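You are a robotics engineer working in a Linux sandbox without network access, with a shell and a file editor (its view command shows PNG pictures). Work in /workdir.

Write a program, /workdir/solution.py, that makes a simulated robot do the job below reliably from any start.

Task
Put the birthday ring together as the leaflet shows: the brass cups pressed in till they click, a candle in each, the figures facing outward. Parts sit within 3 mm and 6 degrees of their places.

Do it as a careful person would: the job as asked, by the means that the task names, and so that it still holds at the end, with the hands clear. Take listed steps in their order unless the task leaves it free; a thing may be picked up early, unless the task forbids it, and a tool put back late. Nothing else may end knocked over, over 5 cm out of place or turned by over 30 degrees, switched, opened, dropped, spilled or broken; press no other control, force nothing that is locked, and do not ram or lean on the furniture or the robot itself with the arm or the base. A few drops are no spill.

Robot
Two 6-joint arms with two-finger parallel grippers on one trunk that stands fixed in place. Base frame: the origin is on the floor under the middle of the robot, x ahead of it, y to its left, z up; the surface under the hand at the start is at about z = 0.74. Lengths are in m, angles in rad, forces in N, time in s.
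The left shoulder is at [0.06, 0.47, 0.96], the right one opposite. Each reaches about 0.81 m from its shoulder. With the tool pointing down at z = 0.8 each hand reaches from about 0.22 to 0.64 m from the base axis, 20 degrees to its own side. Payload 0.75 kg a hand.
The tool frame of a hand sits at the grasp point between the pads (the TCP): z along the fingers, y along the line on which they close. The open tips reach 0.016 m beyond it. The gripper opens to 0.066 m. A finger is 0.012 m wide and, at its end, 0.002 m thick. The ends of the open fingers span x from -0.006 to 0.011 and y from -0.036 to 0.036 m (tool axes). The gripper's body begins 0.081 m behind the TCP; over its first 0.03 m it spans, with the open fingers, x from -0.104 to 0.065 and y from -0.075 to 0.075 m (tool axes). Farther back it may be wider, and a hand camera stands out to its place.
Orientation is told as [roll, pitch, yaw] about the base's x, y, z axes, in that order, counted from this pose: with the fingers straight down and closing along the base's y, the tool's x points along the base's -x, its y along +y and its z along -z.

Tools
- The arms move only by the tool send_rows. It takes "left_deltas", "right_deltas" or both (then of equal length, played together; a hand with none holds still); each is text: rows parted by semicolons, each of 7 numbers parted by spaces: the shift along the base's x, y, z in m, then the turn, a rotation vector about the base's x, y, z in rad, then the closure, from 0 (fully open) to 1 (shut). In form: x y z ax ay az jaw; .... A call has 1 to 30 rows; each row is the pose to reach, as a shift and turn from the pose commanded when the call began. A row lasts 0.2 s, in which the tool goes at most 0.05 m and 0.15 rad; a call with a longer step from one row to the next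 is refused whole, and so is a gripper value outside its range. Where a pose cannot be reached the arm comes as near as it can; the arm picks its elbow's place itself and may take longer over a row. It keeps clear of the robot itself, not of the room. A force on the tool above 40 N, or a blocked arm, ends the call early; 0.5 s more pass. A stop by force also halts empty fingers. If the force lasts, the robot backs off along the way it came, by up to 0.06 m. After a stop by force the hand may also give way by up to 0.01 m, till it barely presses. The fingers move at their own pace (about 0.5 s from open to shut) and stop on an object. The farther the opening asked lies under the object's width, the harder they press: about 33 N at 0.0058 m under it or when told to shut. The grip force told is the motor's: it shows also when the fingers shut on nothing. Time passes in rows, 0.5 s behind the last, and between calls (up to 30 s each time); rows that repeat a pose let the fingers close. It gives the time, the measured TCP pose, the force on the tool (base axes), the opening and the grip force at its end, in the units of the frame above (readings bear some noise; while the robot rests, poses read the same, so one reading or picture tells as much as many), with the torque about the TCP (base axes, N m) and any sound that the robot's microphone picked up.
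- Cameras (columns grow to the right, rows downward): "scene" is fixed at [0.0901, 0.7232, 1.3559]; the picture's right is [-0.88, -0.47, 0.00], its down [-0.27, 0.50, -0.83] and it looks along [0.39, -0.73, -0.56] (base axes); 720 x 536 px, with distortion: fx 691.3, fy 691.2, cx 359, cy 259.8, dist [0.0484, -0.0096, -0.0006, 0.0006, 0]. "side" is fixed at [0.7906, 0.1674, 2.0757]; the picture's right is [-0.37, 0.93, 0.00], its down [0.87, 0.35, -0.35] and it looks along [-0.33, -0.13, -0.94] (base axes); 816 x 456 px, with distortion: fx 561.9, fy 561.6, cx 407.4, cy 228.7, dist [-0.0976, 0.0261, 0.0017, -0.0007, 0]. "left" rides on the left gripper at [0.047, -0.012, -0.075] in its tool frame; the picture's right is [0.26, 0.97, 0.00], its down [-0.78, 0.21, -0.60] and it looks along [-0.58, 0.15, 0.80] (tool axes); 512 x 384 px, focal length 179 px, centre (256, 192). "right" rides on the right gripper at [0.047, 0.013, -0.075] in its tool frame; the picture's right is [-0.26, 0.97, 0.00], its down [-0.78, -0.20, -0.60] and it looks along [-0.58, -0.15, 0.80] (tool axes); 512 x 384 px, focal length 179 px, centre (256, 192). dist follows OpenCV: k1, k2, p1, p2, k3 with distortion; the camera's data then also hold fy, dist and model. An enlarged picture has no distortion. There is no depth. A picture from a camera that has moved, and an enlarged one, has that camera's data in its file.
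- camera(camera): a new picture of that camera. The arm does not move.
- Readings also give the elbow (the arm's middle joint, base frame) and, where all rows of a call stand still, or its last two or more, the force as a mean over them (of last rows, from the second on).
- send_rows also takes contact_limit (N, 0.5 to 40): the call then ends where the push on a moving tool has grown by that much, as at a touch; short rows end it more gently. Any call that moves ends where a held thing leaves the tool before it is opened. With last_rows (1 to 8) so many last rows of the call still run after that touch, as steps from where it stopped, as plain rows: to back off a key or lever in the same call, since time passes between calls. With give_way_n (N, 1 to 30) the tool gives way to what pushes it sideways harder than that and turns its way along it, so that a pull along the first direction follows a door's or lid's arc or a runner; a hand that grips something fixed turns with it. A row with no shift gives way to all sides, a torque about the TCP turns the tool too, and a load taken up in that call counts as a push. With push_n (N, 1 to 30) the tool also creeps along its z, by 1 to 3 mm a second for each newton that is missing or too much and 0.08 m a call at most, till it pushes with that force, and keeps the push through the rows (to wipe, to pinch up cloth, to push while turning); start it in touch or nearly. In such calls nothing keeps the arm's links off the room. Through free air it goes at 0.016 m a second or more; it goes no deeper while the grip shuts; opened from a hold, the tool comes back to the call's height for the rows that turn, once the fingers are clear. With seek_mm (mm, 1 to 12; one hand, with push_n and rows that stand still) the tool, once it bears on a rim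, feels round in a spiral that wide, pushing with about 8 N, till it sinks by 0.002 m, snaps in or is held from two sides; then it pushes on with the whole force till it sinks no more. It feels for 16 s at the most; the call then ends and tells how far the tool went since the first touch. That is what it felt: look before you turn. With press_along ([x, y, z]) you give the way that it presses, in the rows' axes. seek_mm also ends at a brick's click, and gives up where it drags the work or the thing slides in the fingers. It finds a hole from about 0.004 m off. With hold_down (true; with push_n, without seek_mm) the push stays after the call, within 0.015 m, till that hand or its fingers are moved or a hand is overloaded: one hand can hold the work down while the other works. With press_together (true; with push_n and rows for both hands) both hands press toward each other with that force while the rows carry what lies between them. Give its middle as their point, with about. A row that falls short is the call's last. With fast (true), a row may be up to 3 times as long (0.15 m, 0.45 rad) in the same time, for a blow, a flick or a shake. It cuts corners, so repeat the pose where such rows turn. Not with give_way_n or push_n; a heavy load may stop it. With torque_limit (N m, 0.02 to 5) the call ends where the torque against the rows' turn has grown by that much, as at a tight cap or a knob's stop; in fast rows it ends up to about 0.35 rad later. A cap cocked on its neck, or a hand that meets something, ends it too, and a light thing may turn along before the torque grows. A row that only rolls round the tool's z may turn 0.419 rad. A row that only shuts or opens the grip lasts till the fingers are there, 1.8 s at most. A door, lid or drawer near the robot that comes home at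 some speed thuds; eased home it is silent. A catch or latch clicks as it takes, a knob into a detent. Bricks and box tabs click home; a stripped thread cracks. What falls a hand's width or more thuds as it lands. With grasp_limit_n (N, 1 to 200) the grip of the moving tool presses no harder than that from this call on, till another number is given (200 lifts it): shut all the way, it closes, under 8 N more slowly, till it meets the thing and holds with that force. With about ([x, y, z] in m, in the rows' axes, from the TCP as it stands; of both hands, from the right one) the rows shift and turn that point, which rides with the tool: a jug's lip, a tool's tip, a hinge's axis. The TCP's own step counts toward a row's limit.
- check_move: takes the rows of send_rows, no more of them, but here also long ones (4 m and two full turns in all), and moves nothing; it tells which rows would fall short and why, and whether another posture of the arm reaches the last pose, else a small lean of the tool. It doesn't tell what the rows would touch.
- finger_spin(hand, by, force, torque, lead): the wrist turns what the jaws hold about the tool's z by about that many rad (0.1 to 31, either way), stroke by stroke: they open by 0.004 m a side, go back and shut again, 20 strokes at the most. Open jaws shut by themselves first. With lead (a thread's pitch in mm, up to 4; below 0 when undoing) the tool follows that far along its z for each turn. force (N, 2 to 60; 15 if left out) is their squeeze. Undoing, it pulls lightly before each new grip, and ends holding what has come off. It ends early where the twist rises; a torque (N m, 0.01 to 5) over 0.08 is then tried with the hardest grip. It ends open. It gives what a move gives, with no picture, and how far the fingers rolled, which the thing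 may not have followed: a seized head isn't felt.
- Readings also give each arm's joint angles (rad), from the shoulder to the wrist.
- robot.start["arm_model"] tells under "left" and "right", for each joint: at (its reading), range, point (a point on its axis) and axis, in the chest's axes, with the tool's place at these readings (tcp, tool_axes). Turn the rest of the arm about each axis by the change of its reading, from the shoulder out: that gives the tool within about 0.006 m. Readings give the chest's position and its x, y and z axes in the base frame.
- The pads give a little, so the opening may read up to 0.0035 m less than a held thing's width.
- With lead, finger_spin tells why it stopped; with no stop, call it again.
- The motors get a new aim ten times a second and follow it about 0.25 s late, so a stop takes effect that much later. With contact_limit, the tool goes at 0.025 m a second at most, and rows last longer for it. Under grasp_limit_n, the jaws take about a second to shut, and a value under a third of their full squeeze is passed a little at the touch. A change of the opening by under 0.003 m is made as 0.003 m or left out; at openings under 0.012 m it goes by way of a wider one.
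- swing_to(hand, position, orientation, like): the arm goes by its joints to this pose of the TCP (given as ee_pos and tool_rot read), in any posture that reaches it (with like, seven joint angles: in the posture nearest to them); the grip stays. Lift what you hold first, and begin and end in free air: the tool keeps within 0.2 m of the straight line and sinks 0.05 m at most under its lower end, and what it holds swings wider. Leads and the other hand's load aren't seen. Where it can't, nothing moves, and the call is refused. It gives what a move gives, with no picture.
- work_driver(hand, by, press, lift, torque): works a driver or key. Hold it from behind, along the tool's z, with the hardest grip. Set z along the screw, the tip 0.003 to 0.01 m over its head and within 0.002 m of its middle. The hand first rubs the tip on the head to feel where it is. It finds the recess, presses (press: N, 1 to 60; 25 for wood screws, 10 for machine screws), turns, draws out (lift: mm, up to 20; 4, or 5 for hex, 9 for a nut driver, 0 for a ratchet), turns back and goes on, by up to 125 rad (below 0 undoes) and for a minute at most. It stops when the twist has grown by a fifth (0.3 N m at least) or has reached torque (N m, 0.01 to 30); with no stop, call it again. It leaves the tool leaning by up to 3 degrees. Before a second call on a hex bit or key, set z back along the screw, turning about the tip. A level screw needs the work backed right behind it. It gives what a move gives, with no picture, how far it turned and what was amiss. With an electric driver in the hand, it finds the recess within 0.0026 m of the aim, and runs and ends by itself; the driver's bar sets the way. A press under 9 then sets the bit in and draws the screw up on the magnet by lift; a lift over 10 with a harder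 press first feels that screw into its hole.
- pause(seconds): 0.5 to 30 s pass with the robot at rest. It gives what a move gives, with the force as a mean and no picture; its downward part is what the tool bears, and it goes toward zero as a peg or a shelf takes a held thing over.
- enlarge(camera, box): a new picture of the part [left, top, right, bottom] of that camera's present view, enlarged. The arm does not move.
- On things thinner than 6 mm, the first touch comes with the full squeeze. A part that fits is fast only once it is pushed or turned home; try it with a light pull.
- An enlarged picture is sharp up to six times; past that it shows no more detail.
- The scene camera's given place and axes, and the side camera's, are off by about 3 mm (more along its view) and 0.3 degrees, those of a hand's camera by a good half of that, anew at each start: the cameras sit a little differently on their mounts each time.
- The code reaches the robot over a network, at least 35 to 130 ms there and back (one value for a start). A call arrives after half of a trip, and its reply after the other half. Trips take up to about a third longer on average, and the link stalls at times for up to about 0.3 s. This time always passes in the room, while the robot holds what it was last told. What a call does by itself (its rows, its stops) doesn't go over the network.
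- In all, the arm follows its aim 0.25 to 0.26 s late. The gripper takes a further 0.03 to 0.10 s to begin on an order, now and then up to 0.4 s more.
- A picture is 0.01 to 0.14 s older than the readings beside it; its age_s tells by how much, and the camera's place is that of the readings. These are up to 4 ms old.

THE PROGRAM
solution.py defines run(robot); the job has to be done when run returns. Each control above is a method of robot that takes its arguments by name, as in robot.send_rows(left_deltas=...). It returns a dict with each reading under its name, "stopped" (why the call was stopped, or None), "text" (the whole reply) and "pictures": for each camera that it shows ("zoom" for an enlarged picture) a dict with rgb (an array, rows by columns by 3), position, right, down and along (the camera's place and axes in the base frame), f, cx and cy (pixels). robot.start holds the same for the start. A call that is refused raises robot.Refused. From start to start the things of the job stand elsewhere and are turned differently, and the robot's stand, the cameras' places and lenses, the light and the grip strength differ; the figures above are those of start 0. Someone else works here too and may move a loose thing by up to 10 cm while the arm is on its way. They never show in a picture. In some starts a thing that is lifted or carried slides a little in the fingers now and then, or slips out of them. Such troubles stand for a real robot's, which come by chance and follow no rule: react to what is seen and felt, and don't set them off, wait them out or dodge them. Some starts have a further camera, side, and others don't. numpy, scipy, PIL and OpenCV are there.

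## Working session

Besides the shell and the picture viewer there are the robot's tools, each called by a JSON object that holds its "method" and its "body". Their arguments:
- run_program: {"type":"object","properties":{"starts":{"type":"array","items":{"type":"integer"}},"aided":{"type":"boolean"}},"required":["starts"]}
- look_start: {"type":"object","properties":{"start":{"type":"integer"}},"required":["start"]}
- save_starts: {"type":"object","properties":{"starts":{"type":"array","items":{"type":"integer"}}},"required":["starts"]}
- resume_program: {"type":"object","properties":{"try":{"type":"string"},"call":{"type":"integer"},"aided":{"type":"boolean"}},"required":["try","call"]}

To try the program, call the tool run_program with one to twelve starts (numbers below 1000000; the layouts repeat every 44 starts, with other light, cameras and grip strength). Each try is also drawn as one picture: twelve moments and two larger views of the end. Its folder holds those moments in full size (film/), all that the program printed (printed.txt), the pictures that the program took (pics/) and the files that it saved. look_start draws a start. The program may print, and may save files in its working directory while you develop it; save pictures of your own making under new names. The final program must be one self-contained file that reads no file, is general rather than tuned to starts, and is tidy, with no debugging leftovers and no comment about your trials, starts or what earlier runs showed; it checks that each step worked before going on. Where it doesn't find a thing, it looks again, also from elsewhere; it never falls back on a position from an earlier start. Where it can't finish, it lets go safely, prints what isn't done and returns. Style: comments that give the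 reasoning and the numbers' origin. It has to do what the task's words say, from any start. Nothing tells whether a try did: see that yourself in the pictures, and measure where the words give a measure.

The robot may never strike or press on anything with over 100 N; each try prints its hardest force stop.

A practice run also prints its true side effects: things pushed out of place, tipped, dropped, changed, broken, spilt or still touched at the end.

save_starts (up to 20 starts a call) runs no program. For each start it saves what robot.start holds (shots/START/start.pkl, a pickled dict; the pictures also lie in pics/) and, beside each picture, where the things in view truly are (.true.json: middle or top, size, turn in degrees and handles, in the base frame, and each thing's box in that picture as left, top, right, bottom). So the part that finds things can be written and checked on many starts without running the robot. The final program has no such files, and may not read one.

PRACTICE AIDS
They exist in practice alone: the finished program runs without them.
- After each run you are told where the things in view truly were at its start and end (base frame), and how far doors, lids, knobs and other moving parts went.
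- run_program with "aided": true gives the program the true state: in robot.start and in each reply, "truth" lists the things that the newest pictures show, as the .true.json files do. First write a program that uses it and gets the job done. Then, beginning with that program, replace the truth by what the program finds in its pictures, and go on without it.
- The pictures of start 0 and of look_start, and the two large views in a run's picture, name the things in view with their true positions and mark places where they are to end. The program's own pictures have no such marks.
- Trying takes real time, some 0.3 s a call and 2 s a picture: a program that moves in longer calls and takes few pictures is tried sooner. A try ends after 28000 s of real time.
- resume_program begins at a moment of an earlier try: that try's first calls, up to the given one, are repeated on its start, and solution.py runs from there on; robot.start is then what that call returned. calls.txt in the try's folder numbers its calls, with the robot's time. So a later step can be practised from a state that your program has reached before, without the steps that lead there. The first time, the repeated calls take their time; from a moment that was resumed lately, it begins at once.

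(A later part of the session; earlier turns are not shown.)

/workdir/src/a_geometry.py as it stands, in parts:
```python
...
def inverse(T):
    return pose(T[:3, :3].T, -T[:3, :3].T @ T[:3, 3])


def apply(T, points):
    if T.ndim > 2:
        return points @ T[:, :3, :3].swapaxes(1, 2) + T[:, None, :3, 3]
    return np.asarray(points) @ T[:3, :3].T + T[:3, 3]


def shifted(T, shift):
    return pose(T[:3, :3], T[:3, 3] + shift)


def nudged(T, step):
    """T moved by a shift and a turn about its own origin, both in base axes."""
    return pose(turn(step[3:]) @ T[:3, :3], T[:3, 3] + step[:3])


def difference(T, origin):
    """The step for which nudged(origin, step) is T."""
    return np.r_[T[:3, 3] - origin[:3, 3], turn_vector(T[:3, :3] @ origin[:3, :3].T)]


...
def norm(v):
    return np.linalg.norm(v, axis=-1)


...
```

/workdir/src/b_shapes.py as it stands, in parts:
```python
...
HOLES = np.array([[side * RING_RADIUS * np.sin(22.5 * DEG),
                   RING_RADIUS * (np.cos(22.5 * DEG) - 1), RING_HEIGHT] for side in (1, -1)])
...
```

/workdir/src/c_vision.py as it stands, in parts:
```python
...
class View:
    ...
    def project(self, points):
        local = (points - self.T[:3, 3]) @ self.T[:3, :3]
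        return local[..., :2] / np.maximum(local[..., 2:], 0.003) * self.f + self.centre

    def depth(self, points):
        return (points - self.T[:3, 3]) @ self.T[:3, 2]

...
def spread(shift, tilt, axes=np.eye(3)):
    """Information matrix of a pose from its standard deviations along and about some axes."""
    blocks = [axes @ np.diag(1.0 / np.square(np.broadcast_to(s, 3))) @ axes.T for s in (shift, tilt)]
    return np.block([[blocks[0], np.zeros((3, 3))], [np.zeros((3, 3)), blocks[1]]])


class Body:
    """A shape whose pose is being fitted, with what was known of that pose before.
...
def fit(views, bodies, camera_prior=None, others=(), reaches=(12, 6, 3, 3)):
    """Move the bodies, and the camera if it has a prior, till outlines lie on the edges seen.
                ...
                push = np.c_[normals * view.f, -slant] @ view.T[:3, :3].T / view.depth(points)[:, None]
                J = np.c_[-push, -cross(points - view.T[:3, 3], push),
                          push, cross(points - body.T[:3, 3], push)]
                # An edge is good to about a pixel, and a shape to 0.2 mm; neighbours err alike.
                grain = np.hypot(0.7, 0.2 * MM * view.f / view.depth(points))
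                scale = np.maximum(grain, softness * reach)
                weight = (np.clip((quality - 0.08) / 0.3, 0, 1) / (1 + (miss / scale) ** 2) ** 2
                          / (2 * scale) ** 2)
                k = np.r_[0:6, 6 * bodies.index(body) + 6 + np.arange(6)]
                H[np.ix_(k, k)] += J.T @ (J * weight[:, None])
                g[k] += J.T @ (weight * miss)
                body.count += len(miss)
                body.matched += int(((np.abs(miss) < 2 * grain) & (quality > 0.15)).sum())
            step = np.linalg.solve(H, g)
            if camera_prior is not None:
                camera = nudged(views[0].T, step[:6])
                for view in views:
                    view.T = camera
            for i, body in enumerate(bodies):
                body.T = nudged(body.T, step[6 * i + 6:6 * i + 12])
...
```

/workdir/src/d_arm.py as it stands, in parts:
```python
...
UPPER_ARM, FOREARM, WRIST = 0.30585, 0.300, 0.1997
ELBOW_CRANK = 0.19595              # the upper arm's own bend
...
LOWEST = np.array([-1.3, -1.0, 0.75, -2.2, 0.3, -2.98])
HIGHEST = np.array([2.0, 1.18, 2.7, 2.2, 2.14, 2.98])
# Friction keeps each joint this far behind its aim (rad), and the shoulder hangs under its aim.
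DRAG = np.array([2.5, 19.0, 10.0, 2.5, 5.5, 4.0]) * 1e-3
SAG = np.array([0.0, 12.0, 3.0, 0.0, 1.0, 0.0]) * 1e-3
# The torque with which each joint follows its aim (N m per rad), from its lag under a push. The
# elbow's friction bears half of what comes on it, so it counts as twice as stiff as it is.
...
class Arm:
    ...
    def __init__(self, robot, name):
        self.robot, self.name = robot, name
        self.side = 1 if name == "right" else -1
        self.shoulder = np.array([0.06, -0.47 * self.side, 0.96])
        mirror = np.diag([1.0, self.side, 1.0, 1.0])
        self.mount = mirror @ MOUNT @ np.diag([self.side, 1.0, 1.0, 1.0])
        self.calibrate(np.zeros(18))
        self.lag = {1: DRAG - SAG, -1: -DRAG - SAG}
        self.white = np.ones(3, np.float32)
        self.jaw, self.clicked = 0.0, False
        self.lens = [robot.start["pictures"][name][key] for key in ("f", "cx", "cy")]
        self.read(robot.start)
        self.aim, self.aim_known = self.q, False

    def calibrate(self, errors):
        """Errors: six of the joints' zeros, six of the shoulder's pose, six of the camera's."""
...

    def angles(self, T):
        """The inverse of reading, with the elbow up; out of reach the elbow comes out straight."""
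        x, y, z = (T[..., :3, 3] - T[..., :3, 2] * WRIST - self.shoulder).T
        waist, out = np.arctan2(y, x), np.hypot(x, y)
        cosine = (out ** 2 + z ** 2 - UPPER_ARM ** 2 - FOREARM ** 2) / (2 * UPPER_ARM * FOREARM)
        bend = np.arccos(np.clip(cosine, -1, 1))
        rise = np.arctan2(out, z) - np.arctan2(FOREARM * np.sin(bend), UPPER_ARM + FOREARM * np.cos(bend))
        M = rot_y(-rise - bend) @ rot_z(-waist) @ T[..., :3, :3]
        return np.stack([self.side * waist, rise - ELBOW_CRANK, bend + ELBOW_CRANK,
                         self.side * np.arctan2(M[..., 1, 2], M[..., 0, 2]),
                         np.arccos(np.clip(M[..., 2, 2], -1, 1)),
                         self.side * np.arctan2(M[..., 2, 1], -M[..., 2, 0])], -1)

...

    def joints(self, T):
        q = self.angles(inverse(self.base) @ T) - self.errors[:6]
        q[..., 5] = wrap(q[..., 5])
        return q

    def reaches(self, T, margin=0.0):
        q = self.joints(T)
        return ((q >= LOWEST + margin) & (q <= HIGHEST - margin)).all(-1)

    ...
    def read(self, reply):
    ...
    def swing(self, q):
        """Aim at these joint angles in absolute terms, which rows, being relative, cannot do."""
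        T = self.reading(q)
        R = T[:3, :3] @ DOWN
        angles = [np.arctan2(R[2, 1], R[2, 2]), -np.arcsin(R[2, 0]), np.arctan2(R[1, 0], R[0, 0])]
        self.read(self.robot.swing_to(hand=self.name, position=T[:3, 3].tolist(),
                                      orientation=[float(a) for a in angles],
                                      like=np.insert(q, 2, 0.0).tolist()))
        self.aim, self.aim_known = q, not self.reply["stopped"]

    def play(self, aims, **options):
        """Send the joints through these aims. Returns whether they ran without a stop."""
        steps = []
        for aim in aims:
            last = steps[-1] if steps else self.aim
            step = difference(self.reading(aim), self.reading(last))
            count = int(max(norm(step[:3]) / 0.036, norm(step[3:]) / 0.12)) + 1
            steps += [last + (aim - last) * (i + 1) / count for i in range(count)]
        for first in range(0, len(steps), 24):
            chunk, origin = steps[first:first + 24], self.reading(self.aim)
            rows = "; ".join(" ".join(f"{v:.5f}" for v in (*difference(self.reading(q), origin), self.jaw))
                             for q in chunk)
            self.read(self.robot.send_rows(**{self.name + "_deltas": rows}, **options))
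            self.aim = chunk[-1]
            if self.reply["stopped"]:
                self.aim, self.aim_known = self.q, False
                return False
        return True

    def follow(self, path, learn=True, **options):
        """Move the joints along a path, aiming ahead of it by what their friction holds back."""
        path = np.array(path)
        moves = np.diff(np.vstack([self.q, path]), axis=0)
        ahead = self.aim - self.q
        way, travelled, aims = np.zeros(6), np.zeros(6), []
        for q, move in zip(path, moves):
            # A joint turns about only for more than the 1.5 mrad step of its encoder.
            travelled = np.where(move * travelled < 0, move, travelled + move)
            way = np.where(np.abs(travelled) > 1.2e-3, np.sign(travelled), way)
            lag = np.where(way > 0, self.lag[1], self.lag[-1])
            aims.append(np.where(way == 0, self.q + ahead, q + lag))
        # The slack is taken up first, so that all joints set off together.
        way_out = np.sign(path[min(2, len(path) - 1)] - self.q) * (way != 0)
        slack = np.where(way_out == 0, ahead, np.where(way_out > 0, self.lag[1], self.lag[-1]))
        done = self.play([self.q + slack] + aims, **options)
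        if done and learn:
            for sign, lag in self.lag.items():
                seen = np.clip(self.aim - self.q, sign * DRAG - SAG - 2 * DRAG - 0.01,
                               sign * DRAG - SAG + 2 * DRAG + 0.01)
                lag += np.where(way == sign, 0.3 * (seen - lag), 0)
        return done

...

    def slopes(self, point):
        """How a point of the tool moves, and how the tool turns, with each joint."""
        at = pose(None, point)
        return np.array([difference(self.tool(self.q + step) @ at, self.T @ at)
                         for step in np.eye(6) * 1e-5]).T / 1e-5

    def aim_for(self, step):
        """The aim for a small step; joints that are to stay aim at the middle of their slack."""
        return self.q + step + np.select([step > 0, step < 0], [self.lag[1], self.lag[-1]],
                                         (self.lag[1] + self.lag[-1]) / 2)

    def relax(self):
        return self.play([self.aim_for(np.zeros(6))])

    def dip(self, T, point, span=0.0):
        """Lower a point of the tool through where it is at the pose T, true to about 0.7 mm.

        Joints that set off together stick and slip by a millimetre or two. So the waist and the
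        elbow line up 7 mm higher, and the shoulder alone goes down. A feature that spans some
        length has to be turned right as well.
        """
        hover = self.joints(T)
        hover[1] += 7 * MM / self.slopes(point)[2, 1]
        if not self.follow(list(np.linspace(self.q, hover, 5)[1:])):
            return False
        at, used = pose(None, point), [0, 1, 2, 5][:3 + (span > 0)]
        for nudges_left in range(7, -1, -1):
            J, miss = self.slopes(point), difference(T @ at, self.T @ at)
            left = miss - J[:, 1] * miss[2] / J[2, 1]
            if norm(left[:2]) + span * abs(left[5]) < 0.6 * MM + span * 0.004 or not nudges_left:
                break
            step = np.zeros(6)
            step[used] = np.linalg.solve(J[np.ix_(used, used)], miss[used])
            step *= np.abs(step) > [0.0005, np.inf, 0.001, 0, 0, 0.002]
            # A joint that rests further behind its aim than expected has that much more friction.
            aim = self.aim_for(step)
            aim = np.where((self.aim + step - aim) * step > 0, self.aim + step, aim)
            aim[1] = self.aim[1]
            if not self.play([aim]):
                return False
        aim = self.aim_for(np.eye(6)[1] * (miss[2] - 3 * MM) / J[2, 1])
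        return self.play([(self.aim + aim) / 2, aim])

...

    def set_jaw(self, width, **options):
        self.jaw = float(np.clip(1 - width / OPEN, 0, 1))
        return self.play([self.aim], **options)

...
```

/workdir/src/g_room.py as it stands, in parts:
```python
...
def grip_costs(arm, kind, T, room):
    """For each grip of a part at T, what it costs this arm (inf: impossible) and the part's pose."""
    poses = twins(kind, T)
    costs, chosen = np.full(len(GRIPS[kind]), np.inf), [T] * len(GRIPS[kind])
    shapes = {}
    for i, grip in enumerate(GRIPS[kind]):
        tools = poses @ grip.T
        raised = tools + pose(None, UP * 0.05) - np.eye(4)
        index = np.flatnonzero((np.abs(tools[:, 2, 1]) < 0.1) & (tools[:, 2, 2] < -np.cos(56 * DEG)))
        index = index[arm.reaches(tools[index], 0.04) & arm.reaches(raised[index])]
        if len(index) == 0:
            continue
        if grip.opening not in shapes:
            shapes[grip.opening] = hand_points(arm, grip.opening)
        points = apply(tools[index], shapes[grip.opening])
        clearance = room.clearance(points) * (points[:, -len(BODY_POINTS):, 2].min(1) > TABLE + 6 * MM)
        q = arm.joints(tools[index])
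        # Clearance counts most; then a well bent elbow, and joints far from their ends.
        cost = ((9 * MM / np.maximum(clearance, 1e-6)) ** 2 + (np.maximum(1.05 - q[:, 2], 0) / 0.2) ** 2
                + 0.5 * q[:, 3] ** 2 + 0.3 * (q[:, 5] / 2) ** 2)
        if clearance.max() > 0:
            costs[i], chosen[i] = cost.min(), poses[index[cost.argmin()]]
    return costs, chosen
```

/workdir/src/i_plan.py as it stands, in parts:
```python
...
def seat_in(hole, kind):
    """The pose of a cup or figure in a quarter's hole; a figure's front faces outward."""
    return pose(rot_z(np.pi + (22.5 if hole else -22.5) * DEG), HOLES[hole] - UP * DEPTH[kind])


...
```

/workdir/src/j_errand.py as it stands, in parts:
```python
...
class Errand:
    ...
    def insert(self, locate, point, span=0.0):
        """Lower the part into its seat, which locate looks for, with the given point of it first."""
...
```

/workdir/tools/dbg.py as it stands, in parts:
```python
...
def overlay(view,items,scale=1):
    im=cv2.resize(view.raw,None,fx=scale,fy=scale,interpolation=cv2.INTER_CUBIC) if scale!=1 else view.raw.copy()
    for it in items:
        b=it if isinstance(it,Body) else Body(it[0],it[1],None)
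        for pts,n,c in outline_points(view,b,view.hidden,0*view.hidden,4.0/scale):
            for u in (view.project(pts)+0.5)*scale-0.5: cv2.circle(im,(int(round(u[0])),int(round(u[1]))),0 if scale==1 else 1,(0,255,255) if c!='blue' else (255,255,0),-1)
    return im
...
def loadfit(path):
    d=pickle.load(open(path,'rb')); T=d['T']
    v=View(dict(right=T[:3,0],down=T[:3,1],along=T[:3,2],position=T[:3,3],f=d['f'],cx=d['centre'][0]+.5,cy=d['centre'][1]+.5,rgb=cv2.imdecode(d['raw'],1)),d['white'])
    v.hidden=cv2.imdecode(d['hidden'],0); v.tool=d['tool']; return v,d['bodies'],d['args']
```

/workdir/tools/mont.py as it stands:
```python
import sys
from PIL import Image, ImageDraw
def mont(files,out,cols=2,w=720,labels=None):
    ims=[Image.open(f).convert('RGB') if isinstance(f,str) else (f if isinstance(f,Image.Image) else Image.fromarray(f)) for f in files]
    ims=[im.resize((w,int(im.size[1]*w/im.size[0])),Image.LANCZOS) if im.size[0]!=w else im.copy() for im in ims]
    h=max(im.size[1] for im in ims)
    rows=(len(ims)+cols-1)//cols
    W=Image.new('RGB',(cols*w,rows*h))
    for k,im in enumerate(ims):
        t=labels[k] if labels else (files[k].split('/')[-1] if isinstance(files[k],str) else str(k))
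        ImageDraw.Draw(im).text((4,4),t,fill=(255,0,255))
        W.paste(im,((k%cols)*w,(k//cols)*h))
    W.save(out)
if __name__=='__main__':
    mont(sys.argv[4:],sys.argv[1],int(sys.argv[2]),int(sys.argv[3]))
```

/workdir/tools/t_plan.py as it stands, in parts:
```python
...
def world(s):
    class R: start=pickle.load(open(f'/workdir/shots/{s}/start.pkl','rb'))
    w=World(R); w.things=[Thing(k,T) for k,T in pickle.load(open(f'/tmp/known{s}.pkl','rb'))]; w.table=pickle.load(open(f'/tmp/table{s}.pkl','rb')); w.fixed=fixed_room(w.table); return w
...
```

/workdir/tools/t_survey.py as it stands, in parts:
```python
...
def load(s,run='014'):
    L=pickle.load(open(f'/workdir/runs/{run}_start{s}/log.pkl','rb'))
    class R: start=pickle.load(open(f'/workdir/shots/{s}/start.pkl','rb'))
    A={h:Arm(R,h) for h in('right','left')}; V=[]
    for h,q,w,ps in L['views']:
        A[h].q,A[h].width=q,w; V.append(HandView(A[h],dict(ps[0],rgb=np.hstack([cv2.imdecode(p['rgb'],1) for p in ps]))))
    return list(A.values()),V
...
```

```bash
cd /workdir; cat > /tmp/t.py <<'E'
import sys; sys.path[:0]=['/workdir/src','/workdir/tools']
from dbg import *
from k_job import *
ims=[]
for n in (68,117):
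    v,bodies,args=loadfit(f'runs/025_start0/v{n:03d}.pkl')
    fit([v],bodies,*args)
    q,t=bodies
    T=q.T@seat_in(0,'five')
    b=Body('five',T,spread([.1*MM,.1*MM,.1*MM],[.001,.001,.1]),0.0115)
    fit([v],[b],None,(),(8,4,3))
    print(b.score)
    for bb in (t,b):
        im=overlay(v,[bb],3); c=(v.project(apply(T,[0,0,.035]))*3).astype(int)
        ims.append(im[max(c[1]-380,0):c[1]+380,max(c[0]-230,0):c[0]+230])
h=min(i.shape[0] for i in ims)
cv2.imwrite('/tmp/m.png',np.hstack([i[:h] for i in ims])[...,::-1])
E
rm -f /tmp/m.png; python /tmp/t.py; python - <<'E'
import sys; sys.path[:0]=['/workdir/tools']
import json,glob
d=json.load(open(glob.glob('/workdir/shots/0/pics/*scene*.true.json')[0]))
for t in (d if isinstance(d,list) else d['things']): print({k:v for k,v in t.items() if k!='box'})
E
```

```text
0.8712871287128713
0.7978723404255319
{'name': 'ring quarter', 'centre': [0.537, 0.026, 0.749], 'size': [0.148, 0.062, 0.018], 'yaw': -174.0, 'tilt': 0, 'foot_top_z': [0.74, 0.758]}
{'name': 'ring quarter', 'centre': [0.508, 0.255, 0.749], 'size': [0.148, 0.062, 0.018], 'yaw': -63.0, 'tilt': 0, 'foot_top_z': [0.74, 0.758]}
{'name': 'ring quarter', 'centre': [0.338, -0.029, 0.749], 'size': [0.148, 0.062, 0.018], 'yaw': 105.0, 'tilt': 0, 'foot_top_z': [0.74, 0.758]}
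{'name': 'ring quarter', 'centre': [0.32, 0.249, 0.749], 'size': [0.148, 0.062, 0.018], 'yaw': 37.0, 'tilt': 0, 'foot_top_z': [0.74, 0.758]}
{'name': 'birthday candle', 'centre': [0.562, -0.109, 0.785], 'size': [0.012, 0.012, 0.08], 'yaw': 180.0, 'tilt': 0, 'foot_top_z': [0.745, 0.825]}
{'name': 'birthday candle', 'centre': [0.562, -0.148, 0.785], 'size': [0.012, 0.012, 0.08], 'yaw': 180.0, 'tilt': 0, 'foot_top_z': [0.745, 0.825]}
{'name': 'birthday candle', 'centre': [0.562, -0.187, 0.785], 'size': [0.012, 0.012, 0.08], 'yaw': 180.0, 'tilt': 0, 'foot_top_z': [0.745, 0.825]}
{'name': 'birthday candle', 'centre': [0.562, -0.226, 0.785], 'size': [0.012, 0.012, 0.08], 'yaw': 180.0, 'tilt': 0, 'foot_top_z': [0.745, 0.825]}
{'name': 'birthday candle', 'centre': [0.562, -0.265, 0.785], 'size': [0.012, 0.012, 0.08], 'yaw': 180.0, 'tilt': 0, 'foot_top_z': [0.745, 0.825]}
{'name': 'heart figure', 'centre': [0.348, -0.146, 0.764], 'size': [0.042, 0.022, 0.048], 'yaw': 26.0, 'tilt': 0, 'foot_top_z': [0.74, 0.788]}
{'name': 'flower figure', 'centre': [0.517, -0.357, 0.768], 'size': [0.039, 0.022, 0.057], 'yaw': 3.0, 'tilt': 0, 'foot_top_z': [0.74, 0.797]}
{'name': 'five figure', 'centre': [0.476, -0.051, 0.771], 'size': [0.025, 0.022, 0.062], 'yaw': -64.0, 'tilt': 0, 'foot_top_z': [0.74, 0.802]}
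{'name': 'brass candle cup', 'centre': [0.44, 0.129, 0.752], 'size': [0.025, 0.025, 0.025], 'yaw': 69.0, 'tilt': 0, 'foot_top_z': [0.74, 0.765]}
{'name': 'brass candle cup', 'centre': [0.364, 0.139, 0.752], 'size': [0.025, 0.025, 0.025], 'yaw': -6.0, 'tilt': 0, 'foot_top_z': [0.74, 0.765]}
{'name': 'brass candle cup', 'centre': [0.271, -0.258, 0.752], 'size': [0.025, 0.025, 0.025], 'yaw': 144.0, 'tilt': 0, 'foot_top_z': [0.74, 0.765]}
{'name': 'brass candle cup', 'centre': [0.371, -0.336, 0.752], 'size': [0.025, 0.025, 0.025], 'yaw': -170.0, 'tilt': 0, 'foot_top_z': [0.74, 0.765]}
```

View /tmp/m.png

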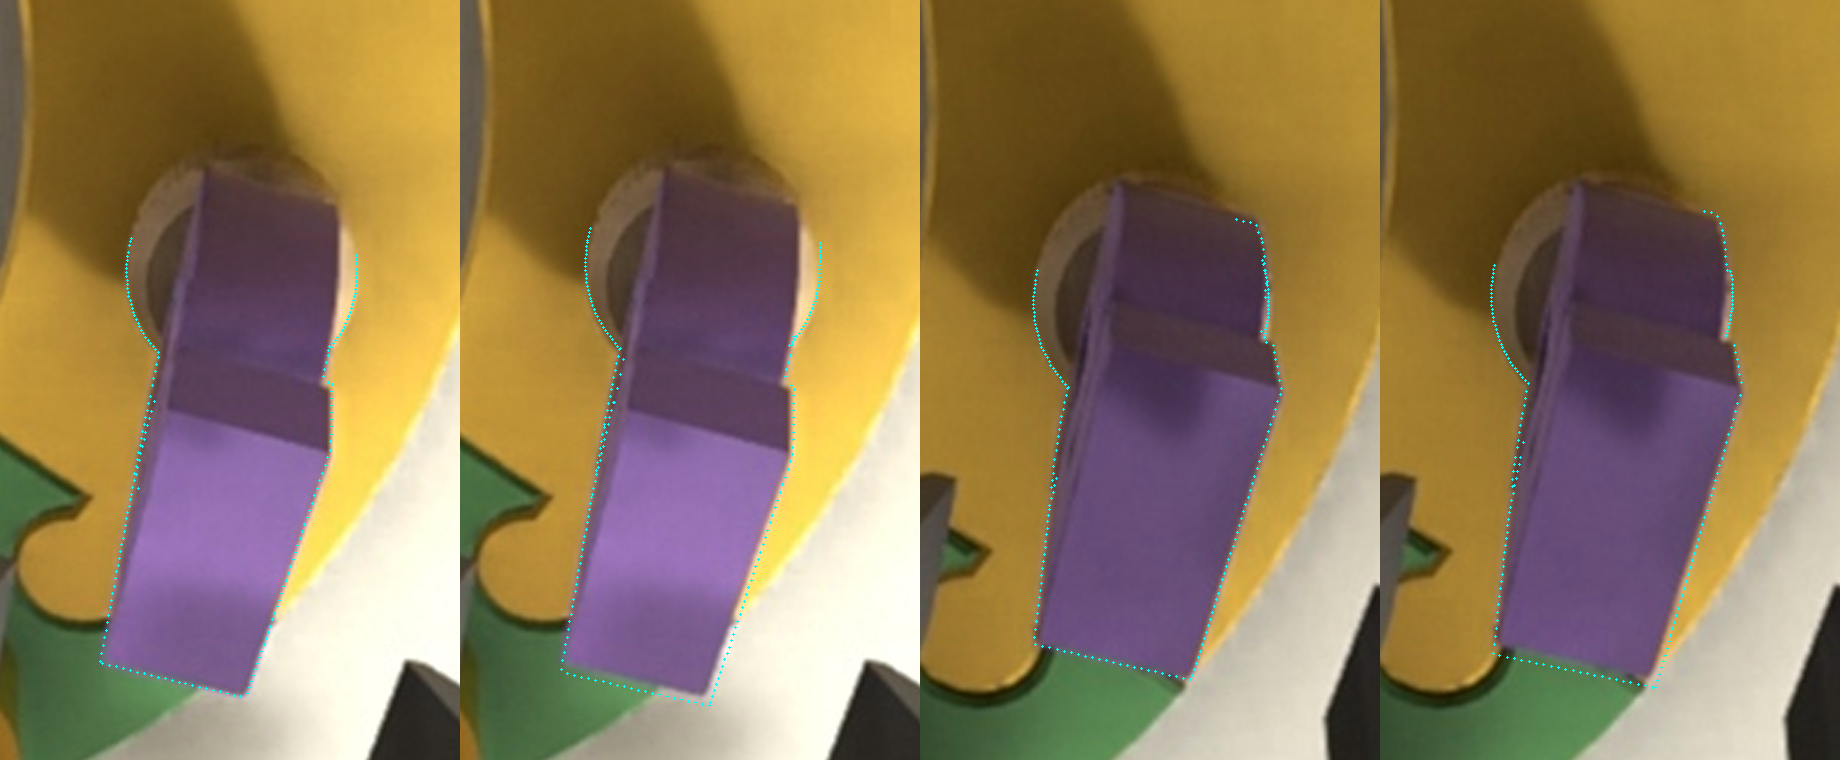

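```bash
cd /workdir; head -3 runs/025_start0/calls.txt | cut -c1-300; grep -nE '^ *(57[3-5]|60[1-3]|61[6-9]|620)\b' runs/025_start0/calls.txt | cut -c1-260; cat > /tmp/t.py <<'E'
import sys,pickle; sys.path[:0]=['/workdir/src','/workdir/tools']
from k_job import *
np.set_printoptions(precision=2,suppress=True)
for n in (561,585,616,617,620):
    j=pickle.load(open(f'runs/025_start0/j{n}.pkl','rb')); a=j.world.arms[1]
    print(n,a.q,a.T[:3,3],a.aim_known, a.lag)
E
python /tmp/t.py
```

```text
1 1.6 s swing_to
2 3.5 s swing_to
3 7.3 s send_rows
573:573 866.1 s enlarge
574:574 869.9 s send_rows
575:575 871.1 s send_rows
601:601 920.2 s enlarge
602:602 923.9 s send_rows
603:603 925.1 s send_rows
616:616 940.4 s send_rows
617:617 942.3 s send_rows
618:618 943.9 s send_rows
619:619 944.7 s swing_to
620:620 946.0 s send_rows
561 [ 0.07 -0.44  1.93  0.02  1.64  0.01] [0.28 0.45 1.08] True {1: array([-0.  , -0.02,  0.  ,  0.01,  0.  , -0.  ]), -1: array([-0.01, -0.05, -0.01,  0.  , -0.01, -0.01])}
585 [ 1.14  1.    0.74  0.17  1.16 -0.53] [ 0.3  -0.12  0.83] True {1: array([-0.  , -0.01,  0.01,  0.01, -0.  , -0.  ]), -1: array([-0.01, -0.06, -0.  ,  0.  , -0.01, -0.01])}
616 [ 1.15  0.99  0.75  0.15  1.15 -0.51] [ 0.3  -0.12  0.83] True {1: array([ 0.  , -0.01,  0.  ,  0.01, -0.  ,  0.  ]), -1: array([-0.01, -0.06, -0.  , -0.  , -0.01, -0.  ])}
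617 [ 1.13  0.95  0.72  0.14  1.21 -0.68] [ 0.31 -0.11  0.86] False {1: array([ 0.  , -0.01,  0.  ,  0.01, -0.  ,  0.  ]), -1: array([-0.01, -0.06, -0.  , -0.  , -0.01, -0.  ])}
620 [ 1.12  0.93  0.7   0.14  1.25 -0.78] [ 0.31 -0.11  0.88] False {1: array([ 0.  , -0.01,  0.  ,  0.01, -0.  , -0.  ]), -1: array([-0.01, -0.05,  0.  , -0.  , -0.01, -0.  ])}
```

```bash
cd /workdir; grep -n -B8 -A8 'cannot be reached' runs/023_start0/log.txt | cut -c1-170; cat > /tmp/t.py <<'E'
import sys,pickle,glob,re; sys.path[:0]=['/workdir/src','/workdir/tools']
from k_job import *
np.set_printoptions(precision=0,suppress=True,linewidth=200)
for run in ('023','025'):
  for f in sorted(glob.glob(f'runs/{run}_start0/j*.pkl'),key=lambda f:int(re.findall(r'j(\d+)',f)[0]))[:22]:
    j=pickle.load(open(f,'rb')); a=j.world.working or j.world.arms[0]
    T=a.T; r=norm((T[:3,3]-T[:3,2]*WRIST-a.shoulder)[:2])
    print(f[-8:],a.name[0],'r %.2f'%r,'aim-q',(a.aim-a.q)*1000,'lag+',a.lag[1][[1,2,4]]*1000,'lag-',a.lag[-1][[1,2,4]]*1000)
E
python /tmp/t.py
```

```text
6-   find flower 18 [98 83 0.517,-0.355] [63 16 0.499,-0.381 L]
7-   find heart 18 [99 81 0.349,-0.147]
8-   find cup 18 [97 99 0.440,0.127] [98 98 0.401,-0.272] [96 99 0.372,-0.336] [93 97 0.272,-0.259] [94 95 0.364,0.138] [95 75 0.507,-0.498 L]
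9-   find candle 18 [98 87 0.563,-0.109] [98 79 0.565,-0.266] [99 77 0.564,-0.186] [99 75 0.564,-0.226] [99 74 0.563,-0.147] [50 23 0.564,-0.111 L]
10-SURVEY blue 0.538,0.017 y-174; green 0.515,0.258 y-63; yellow 0.330,-0.033 y106; red 0.314,0.255 y37; five 0.477,-0.052 y118; flower 0.517,-0.355 y4; heart 0.349,-0.14
11-STEP call 64 t 99 the blue quarter ring [356.  44.] 180
12-  pick yellow left lean 0 w 44.0 final False [330.2 -33.1] -> [410. 215.]
13-   fit o1 yellow 0.97/274 [-0.1  0.4  0.  -0.8 -0.1 -0.9]
14:PRINT Trying again: the yellow quarter cannot be reached by the fingers.
15-GIVE UP holds False w 58.0
16-FIND AGAIN yellow quarter call 72
17-   find yellow 3 [99 56 0.329,-0.034] [55 17 0.339,0.036]
18-STEP call 83 t 162 the blue quarter ring [356.  44.] 180
19-  pick yellow left lean 0 w 44.0 final False [328.8 -33.6] -> [410. 215.]
20-   fit o2 yellow 0.94/299 [  1.5   1.1   0.   -0.7  -0.1 -10.6]
21-   fit o3 yellow 0.99/203 [ -0.4  -0.6  -0.4 -11.9   3.   -2.4]
22-  picked True w 44.8
/j64.pkl r r 0.23 aim-q [  1. -21.   1.   3.   6.   3.] lag+ [-2.  1.  4.] lag- [-32. -14.  -4.]
/j83.pkl r r 0.39 aim-q [  0.  -1. -18.   0.   4.   4.] lag+ [-1.  0.  4.] lag- [-32. -15.  -6.]
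j101.pkl l r 0.45 aim-q [ -1. -41. -19.  -0.  13.   0.] lag+ [-3. -1.  6.] lag- [-41. -16.  -3.]
j116.pkl l r 0.57 aim-q [ -1. -53.  -7.   2.   7.  -5.] lag+ [-7.  2.  5.] lag- [-47. -12.  -5.]
j131.pkl l r 0.27 aim-q [ -2. -28. -12.   3.  -1.  -8.] lag+ [-2.  3.  1.] lag- [-42. -11.  -5.]
j147.pkl l r 0.49 aim-q [ -2. -48.  -0.   2.  -1.  -2.] lag+ [-5.  3. -0.] lag- [-48. -12.  -6.]
j174.pkl l r 0.55 aim-q [ -1. -51. -21.   3.   8.  -1.] lag+ [-6. -3.  5.] lag- [-48. -18.  -2.]
j198.pkl l r 0.46 aim-q [ -2. -51.  -6.   2.  -1.  -4.] lag+ [-2. -1.  0.] lag- [-48. -12.  -5.]
j224.pkl l r 0.48 aim-q [ -2. -46. -14.   3.   6.  -5.] lag+ [-2. -1.  4.] lag- [-44. -15.  -3.]
j243.pkl l r 0.54 aim-q [ -2. -54. -14.   1.   3.  -5.] lag+ [-5. -1.  4.] lag- [-48. -15.  -6.]
j250.pkl l r 0.54 aim-q [  0. -53. -12.   2.   7.  -3.] lag+ [-6. -2.  5.] lag- [-50. -14.  -4.]
j270.pkl r r 0.56 aim-q [ -0. -58.  -7.   3.   0.  -2.] lag+ [-6.  9.  2.] lag- [-42. -11.  -9.]
j283.pkl r r 0.56 aim-q [  4. -48.  17.  -9. -11.   2.] lag+ [-6. 10. -2.] lag- [-46.  -4.  -9.]
j314.pkl l r 0.55 aim-q [ -2. -60.  -5.   4.  -3.  -2.] lag+ [-9. 11.  2.] lag- [-51.  -9. -14.]
j322.pkl l r 0.54 aim-q [ -2. -62.  -1.   4.  -6.   2.] lag+ [-15.  13.  -1.] lag- [-57.  -7. -14.]
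j348.pkl r r 0.57 aim-q [  0. -61.  -1.   4.  -6.  -6.] lag+ [-4.  3. -1.] lag- [-46.  -4.  -4.]
j392.pkl r r 0.56 aim-q [  2. -44.  11.   3.  -9.   3.] lag+ [-4. -5. -5.] lag- [-45.   3.  -3.]
j416.pkl r r 0.34 aim-q [  2. -35.  -6.   5.  -1.  -3.] lag+ [-2. -2.  1.] lag- [-39.  -1.  -3.]
j439.pkl r r 0.32 aim-q [ -1. -34. -10.   7.   2.  -7.] lag+ [ 3. -5.  2.] lag- [-36.  -6.  -5.]
j459.pkl r r 0.33 aim-q [ -0. -39.  -8.   7.   2.  -8.] lag+ [ 2. -0.  1.] lag- [-37.  -8.  -6.]
j485.pkl r r 0.31 aim-q [ -2. -37. -13.   4.   7.  -7.] lag+ [1. 0. 2.] lag- [-37.  -9.  -7.]
j510.pkl r r 0.31 aim-q [  2. -34. -13.   1.   2.   4.] lag+ [1. 0. 3.] lag- [-35. -11.  -6.]
j392.pkl r r 0.56 aim-q [  2. -44.  11.   2.  -7.   4.] lag+ [-4. -5. -5.] lag- [-45.   3.  -3.]
j414.pkl r r 0.56 aim-q [  0. -52. -12.  -2.   3.   3.] lag+ [-8.  7. -0.] lag- [-49.  -3.  -9.]
j425.pkl l r 0.45 aim-q [ -5. -62.   9.   3.  -1.  -7.] lag+ [-20.  10.   1.] lag- [-52.  -6. -15.]
j446.pkl r r 0.43 aim-q [ -2. -40. -15.   5.   3.  -6.] lag+ [-5.  6.  3.] lag- [-43. -13.  -9.]
j470.pkl r r 0.54 aim-q [  2. -53. -17.   2.   9.  -2.] lag+ [-5.  7.  5.] lag- [-52. -16. -10.]
j472.pkl r r 0.54 aim-q [-1. -5. -1.  6. -6. -1.] lag+ [-5.  5.  5.] lag- [-52. -16.  -9.]
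j475.pkl r r 0.55 aim-q [ 6. -3.  0. -7. -4.  5.] lag+ [-4.  3.  5.] lag- [-52. -16.  -8.]
j499.pkl r r 0.57 aim-q [  1. -51. -21.   1.   2.   1.] lag+ [-4. -1.  2.] lag- [-54. -13.  -4.]
j520.pkl r r 0.56 aim-q [  0. -55. -18.   2.   2.  -0.] lag+ [-7.  7.  2.] lag- [-55. -15. -12.]
j541.pkl r r 0.56 aim-q [ -2. -48. -23.   4.   9.  -1.] lag+ [-4. -3.  6.] lag- [-51. -19.  -3.]
j561.pkl r r 0.47 aim-q [  2. -41. -17.   2.  12.  -0.] lag+ [-1. -5.  7.] lag- [-50. -17.   0.]
j585.pkl l r 0.58 aim-q [ -1. -58. -11.  -3.   3.   1.] lag+ [-12.   7.  -1.] lag- [-56.  -5.  -9.]
j616.pkl l r 0.58 aim-q [ -0. -58.  -9.  -4.  -4.   4.] lag+ [-10.   4.  -1.] lag- [-56.  -5. -10.]
j617.pkl l r 0.58 aim-q [0. 0. 0. 0. 0. 0.] lag+ [-10.   4.  -1.] lag- [-56.  -5. -10.]
j620.pkl l r 0.58 aim-q [0. 0. 0. 0. 0. 0.] lag+ [-10.   4.  -3.] lag- [-52.   2. -10.]
j647.pkl l r 0.44 aim-q [  0. -45. -15.   6.   3.  -9.] lag+ [-6.  6.  5.] lag- [-47. -13.  -8.]
j668.pkl l r 0.47 aim-q [ -0. -45. -18.   5.   6.  -2.] lag+ [-3. -0.  4.] lag- [-47. -14.  -0.]
j689.pkl l r 0.48 aim-q [  0. -47. -16.  -1.   4.  -2.] lag+ [-5.  6.  4.] lag- [-47. -15.  -7.]
j713.pkl l r 0.48 aim-q [ -0. -46. -17.   3.   3.  -6.] lag+ [-5.  7.  2.] lag- [-48. -13.  -9.]
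j740.pkl l r 0.48 aim-q [  1. -46. -19.  -0.   7.  -3.] lag+ [-8.  8.  3.] lag- [-48. -14.  -7.]
j761.pkl l r 0.48 aim-q [ -1. -50. -13.   2.   4.  -5.] lag+ [-6.  6.  4.] lag- [-48. -13.  -8.]
j782.pkl l r 0.48 aim-q [  1. -47. -15.  -2.   4.  -1.] lag+ [-4.  2.  4.] lag- [-46. -16.  -4.]
```

```bash
cd /workdir; python - <<'E'
import re
def sub(path, old, new, count=1):
    s=open(path).read()
    assert s.count(old)>=1, (path, old[:60])
    open(path,'w').write(s.replace(old,new) if count==0 else s.replace(old,new,count))

# --- fit: swelling of an outline as a nuisance
sub('src/c_vision.py','''                k = np.r_[0:6, 6 * bodies.index(body) + 6 + np.arange(6)]
                H[np.ix_(k, k)] += J.T @ (J * weight[:, None])
                g[k] += J.T @ (weight * miss)
''','''                # Glare and rounded edges make a whole outline up to 0.3 mm too wide or narrow,
                # which must not be taken for distance; so what that explains is left out.
                swell = 0.25 * MM * view.f / view.depth(points)
                weighted = J.T * weight
                weighted -= np.outer(weighted @ swell, weight * swell) / (1 + weight @ swell ** 2)
                k = np.r_[0:6, 6 * bodies.index(body) + 6 + np.arange(6)]
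                H[np.ix_(k, k)] += weighted @ J
                g[k] += weighted @ miss
''')

# --- arm: lag model, rise, resync
sub('src/d_arm.py','''# Friction keeps each joint this far behind its aim (rad), and the shoulder hangs under its aim.
DRAG = np.array([2.5, 19.0, 10.0, 2.5, 5.5, 4.0]) * 1e-3
SAG = np.array([0.0, 12.0, 3.0, 0.0, 1.0, 0.0]) * 1e-3
''','''EASY_ELBOW = 0.9                   # bent this far, the elbow's friction reads as 30 N at the most
# Friction keeps each joint this far behind its aim (rad), and the arm hangs this far under it,
# with the wrist 0.45 m out. At the shoulder both grow with the reach, by the second row a metre.
DRAG = np.array([[2.5, 21.0, 10.0, 2.5, 5.5, 4.0], [0, 24.0, 0, 0, 0, 0]]) * 1e-3
SAG = np.array([[0.0, 23.0, 6.0, 0.0, 0.5, 0.0], [0, 53.0, 0, 0, 0, 0]]) * 1e-3
''')
sub('src/d_arm.py',"        self.lag = {1: DRAG - SAG, -1: -DRAG - SAG}\n","        self.drag, self.sag = DRAG.copy(), SAG.copy()\n")
sub('src/d_arm.py',"        self.aim, self.aim_known = self.q, False\n\n    def calibrate","        self.aim, self.stop = self.q, None\n\n    def calibrate")
sub('src/d_arm.py','''    def angles(self, T):
        """The inverse of reading, with the elbow up; out of reach the elbow comes out straight."""
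        x, y, z = (T[..., :3, 3] - T[..., :3, 2] * WRIST - self.shoulder).T
        waist, out = np.arctan2(y, x), np.hypot(x, y)
''','''    def angles(self, T, elbow=ELBOW_CRANK):
        """The inverse of reading, elbow up; the wrist stays in the reach of this elbow angle."""
        x, y, z = (T[..., :3, 3] - T[..., :3, 2] * WRIST - self.shoulder).T
        reach = UPPER_ARM ** 2 + FOREARM ** 2 + 2 * UPPER_ARM * FOREARM * np.cos(elbow - ELBOW_CRANK)
        waist, out = np.arctan2(y, x), np.minimum(np.hypot(x, y), np.sqrt(np.abs(reach - z ** 2)))
''')
sub('src/d_arm.py','''    def joints(self, T):
        q = self.angles(inverse(self.base) @ T) - self.errors[:6]
''','''    def joints(self, T, elbow=0.5):
        q = self.angles(inverse(self.base) @ T, elbow + self.errors[2]) - self.errors[:6]
''')
sub('src/d_arm.py','''        self.read(self.robot.swing_to(hand=self.name, position=T[:3, 3].tolist(),
                                      orientation=[float(a) for a in angles],
                                      like=np.insert(q, 2, 0.0).tolist()))
        self.aim, self.aim_known = q, not self.reply["stopped"]
''','''        try:
            self.read(self.robot.swing_to(hand=self.name, position=T[:3, 3].tolist(),
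                                          orientation=[float(a) for a in angles],
                                          like=np.insert(q, 2, 0.0).tolist()))
        except self.robot.Refused:
            q = self.q
        self.aim = self.q if self.reply["stopped"] else q
''')
sub('src/d_arm.py','''            self.aim = chunk[-1]
            if self.reply["stopped"]:
                self.aim, self.aim_known = self.q, False
                return False
''','''            self.aim, self.stop = chunk[-1], self.reply["stopped"]
            if self.stop:
                # A stop leaves the aim somewhere along the rows, so it is set anew.
                self.swing(self.aim_for(np.zeros(6)))
                return False
''')
s=open('src/d_arm.py').read()
a=s.index('    def follow('); b=s.index('    def slopes(')
s=s[:a]+'''    def lag(self, q, way):
        """How far each joint's aim is from it while it turns this way (1 or -1) or rests (0)."""
        out = UPPER_ARM * np.sin(q[1] + ELBOW_CRANK) + FOREARM * np.sin(q[1] + q[2])
        return np.array([1, out - 0.45]) @ (way * self.drag - self.sag)

    def follow(self, path):
        """Move the joints along a path, aiming ahead of it by what their friction holds back."""
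        path = np.array(path)
        moves = np.diff(np.vstack([self.q, path]), axis=0)
        way, travelled, aims = np.zeros(6), np.zeros(6), []
        for q, move in zip(path, moves):
            # A joint turns about only for more than the 1.5 mrad step of its encoder.
            travelled = np.where(move * travelled < 0, move, travelled + move)
            way = np.where(np.abs(travelled) > 1.2e-3, np.sign(travelled), way)
            aims.append(q + self.lag(q, way))
        # The slack is taken up first, so that all joints set off together.
        first = path[min(2, len(path) - 1)] - self.q
        if not self.play([self.q + self.lag(self.q, np.sign(first) * (np.abs(first) > 1.2e-3))] + aims):
            return False
        # Each arm has its own friction, which is learnt a little from every move.
        more = np.clip(self.aim - self.q - self.lag(self.q, way), -DRAG[0], DRAG[0]) * np.abs(way)
        self.drag[0] += 0.12 * more * way
        self.sag[0] -= 0.12 * more
        return True

    def line(self, start, end, step=0.02, elbow=0.5):
        """Joint angles along a straight line between two poses, as near as the arm reaches."""
        whole = difference(end, start)
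        count = int(max(norm(whole[:3]) / step, norm(whole[3:]) / 0.1)) + 1
        poses = np.array([nudged(start, whole * (i + 1) / count) for i in range(count)])
        return list(np.clip(self.joints(poses, elbow), LOWEST - 0.08, HIGHEST + 0.04))

    def upward(self, T, height, step=0.02):
        """A line straight up, but drawn in by some millimetres where it would stretch the elbow."""
        return self.line(T, shifted(T, UP * height), step, min(self.joints(T)[2], EASY_ELBOW))

    def glide(self, T, step=0.02):
        return self.follow(self.line(self.T, T, step))

    def lift(self, height):
        return self.follow(self.upward(self.T, height, 0.006))

'''+s[b:]
a=s.index('    def aim_for('); b=s.index('    def relax(')
s=s[:a]+'''    def aim_for(self, step):
        """The aim for a small step; joints that are to stay aim at the middle of their slack."""
        return self.q + step + self.lag(self.q, np.sign(step))

    def nudge(self, step, still=()):
        """A correction. A joint that rests further behind its aim than expected has that much more
        friction, so the step is added to that aim. The joints named as still keep theirs."""
        aim = self.aim_for(step)
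        aim = np.where((self.aim + step - aim) * step > 0, self.aim + step, aim)
        aim[list(still)] = self.aim[list(still)]
        return self.play([aim])

'''+s[b:]
s=s.replace('''            step *= np.abs(step) > [0.0005, np.inf, 0.001, 0, 0, 0.002]
            # A joint that rests further behind its aim than expected has that much more friction.
            aim = self.aim_for(step)
            aim = np.where((self.aim + step - aim) * step > 0, self.aim + step, aim)
            aim[1] = self.aim[1]
            if not self.play([aim]):
                return False
''','''            if not self.nudge(step * (np.abs(step) > [0.0005, 0, 0.001, 0, 0, 0.002]), still=[1]):
                return False
''')
s=s.replace('''    def play(self, aims, **options):''','''    def play(self, aims):''').replace('''rows}, **options))''','''rows}))''')
s=s.replace('''    def set_jaw(self, width, **options):''','''    def set_jaw(self, width):''').replace('''return self.play([self.aim], **options)''','''return self.play([self.aim])''')
open('src/d_arm.py','w').write(s)

sub('src/g_room.py','''        cost = ((9 * MM / np.maximum(clearance, 1e-6)) ** 2 + (np.maximum(1.05 - q[:, 2], 0) / 0.2) ** 2
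                + 0.5 * q[:, 3] ** 2 + 0.3 * (q[:, 5] / 2) ** 2)
''','''        cost = ((9 * MM / np.maximum(clearance, 1e-6)) ** 2 + (np.maximum(1.15 - q[:, 2], 0) / 0.2) ** 2
                + (np.maximum(EASY_ELBOW - q[:, 2], 0) / 0.05) ** 2
                + 0.5 * q[:, 3] ** 2 + 0.3 * (q[:, 5] / 2) ** 2)
''')
sub('src/g_room.py',"arm.reaches(tools[index], 0.04) & arm.reaches(raised[index])]","arm.reaches(tools[index], 0.03) & arm.reaches(raised[index], -0.06)]")
E
python /tmp/t.py >/dev/null 2>&1; cat > /tmp/t.py <<'E'
import sys; sys.path[:0]=['/workdir/src','/workdir/tools']
from dbg import *
from k_job import *
for n in (68,75,96,117,6,14,21,30,36,42):
    v,bodies,args=loadfit(f'runs/025_start0/v{n:03d}.pkl')
    T0=v.T.copy(); b0=[b.T.copy() for b in bodies]
    fit([v],bodies,*args)
    q,t=bodies
    loc=inverse(q.T)@t.T; loc0=inverse(b0[0])@b0[1]
    h=HOLES[np.argmin(norm(HOLES-loc[:3,3]))]
    print(n,t.kind,'rel hole',(loc[:3,3]-h)*1000,'before',(loc0[:3,3]-h)*1000,'cam',difference(v.T,T0)*1000,'score %.2f %.2f'%(q.score,t.score))
E
python /tmp/t.py; cat tools/t_survey.py
```

```text
68 five rel hole [  1.79  -0.59 -12.76] before [  1.71  -2.77 -12.11] cam [-0.04  0.32 -0.45  0.34 -0.06 -0.03] score 1.00 0.99
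75 five rel hole [  1.75  -0.6  -13.21] before [  0.64   0.24 -13.34] cam [ 0.21 -0.07 -0.34 -0.13 -0.57 -0.07] score 1.00 0.92
96 five rel hole [  1.68  -0.48 -13.19] before [  0.68  -0.42 -13.02] cam [ 0.21  0.   -0.14  0.08 -0.55 -0.09] score 1.00 0.95
117 five rel hole [  1.28  -0.21 -13.56] before [  0.29   0.42 -13.58] cam [ 0.18  0.08 -0.38  0.16 -0.37 -0.03] score 1.00 0.92
6 cup rel hole [ 0.82 -0.59 -9.95] before [-0.41 -0.48 -9.63] cam [ 0.18  0.47 -0.87  0.88 -0.6   0.1 ] score 0.99 1.00
14 candle rel hole [ 0.12 -0.05  2.82] before [-0.71 -2.06  2.96] cam [-0.39 -0.05  0.63  0.21  1.23  0.09] score 0.99 1.00
21 candle rel hole [ 0.18 -0.17  2.8 ] before [-0.4   0.92  3.46] cam [-0.15  0.18 -0.58  1.07  0.08  0.26] score 0.97 0.96
30 candle rel hole [-0.25 -0.16  1.93] before [-0.36 -0.52  2.3 ] cam [-0.03  0.19 -0.13  0.06  0.23  0.16] score 0.97 0.99
36 candle rel hole [1.03 0.57 2.19] before [1.06 1.94 2.87] cam [-0.09 -0.09 -0.94 -0.7  -1.29 -0.02] score 1.00 0.95
42 candle rel hole [ 0.92 -0.28  2.72] before [ 0.87 -0.6   2.75] cam [-0.11  0.11 -0.91 -0.12  0.12  0.05] score 1.00 0.93
from dbg import *
from e_finding import *
from truth import things
def load(s,run='014'):
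    L=pickle.load(open(f'/workdir/runs/{run}_start{s}/log.pkl','rb'))
    class R: start=pickle.load(open(f'/workdir/shots/{s}/start.pkl','rb'))
    A={h:Arm(R,h) for h in('right','left')}; V=[]
    for h,q,w,ps in L['views']:
        A[h].q,A[h].width=q,w; V.append(HandView(A[h],dict(ps[0],rgb=np.hstack([cv2.imdecode(p['rgb'],1) for p in ps]))))
    return list(A.values()),V
def calib(arms,V,say=print):
    t=time.time(); centres=[]
    for a in arms:
        own=[v for v in V if v.arm is a]; a.white=np.median([table_white(v.raw) for v in own],0)
        for v in own: v.balance(a.white)
        e=np.zeros(18); e[12:15]=camera_shift(own); a.calibrate(e); centres.append(e)
        for v in own: v.place()
    S=first_sightings(V); say('first',[[sum(s.index==i and s.view.arm is a for s in S) for i in range(4)] for a in arms],round(time.time()-t,1))
    parts=[]
    for i,k in enumerate(QUARTERS):
        own=[s.T for s in S if s.index==i]; T=min(own,key=lambda T:sum(min(norm(T[:2,3]-U[:2,3]),.06) for U in own)); T=flat(*T[:2,3],yaw_of(T))
        parts.append(resting_body(k,T,0.1,1))
    for slack in (None,6*MM,3*MM):
        if slack:
            S=[sighting(v,i,p.kind,p.T,[(o.kind,o.T) for o in parts if o is not p],slack) for i,p in enumerate(parts) for v in showing(V,p.kind,p.T,20)]; n=len(S); S=[s for s in S if s]
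        C=adjust(arms,S,parts,centres)
        for v in V: v.place()
        say(len(S),slack and n,*[a.errors[:9]*1000 for a in arms],round(time.time()-t,1))
    return parts,centres
if __name__=='__main__':
  np.set_printoptions(precision=1)
  for s in map(int,sys.argv[1:]):
    arms,V=load(s); parts,c=calib(arms,V); TB=truth_bodies(things(s))
    print(s,'eye',[x[12:15]*1000 for x in c],[a.errors[12:15]*1000 for a in arms],'err',*[difference(p.T,T)[[0,1,5]]*1000 for p,(k,T) in zip(parts,TB)])
def loadcal(s):
    arms,V=load(s); E,W,P,G,c=pickle.load(open(f'/tmp/cal{s}.pkl','rb'))
    for a,e,w in zip(arms,E,W): a.calibrate(e); a.white=w
    for v in V: v.balance(v.arm.white); v.place()
    return arms,V,list(zip(QUARTERS,P)),[(k,G@T) for k,T in truth_bodies(things(s))]
```

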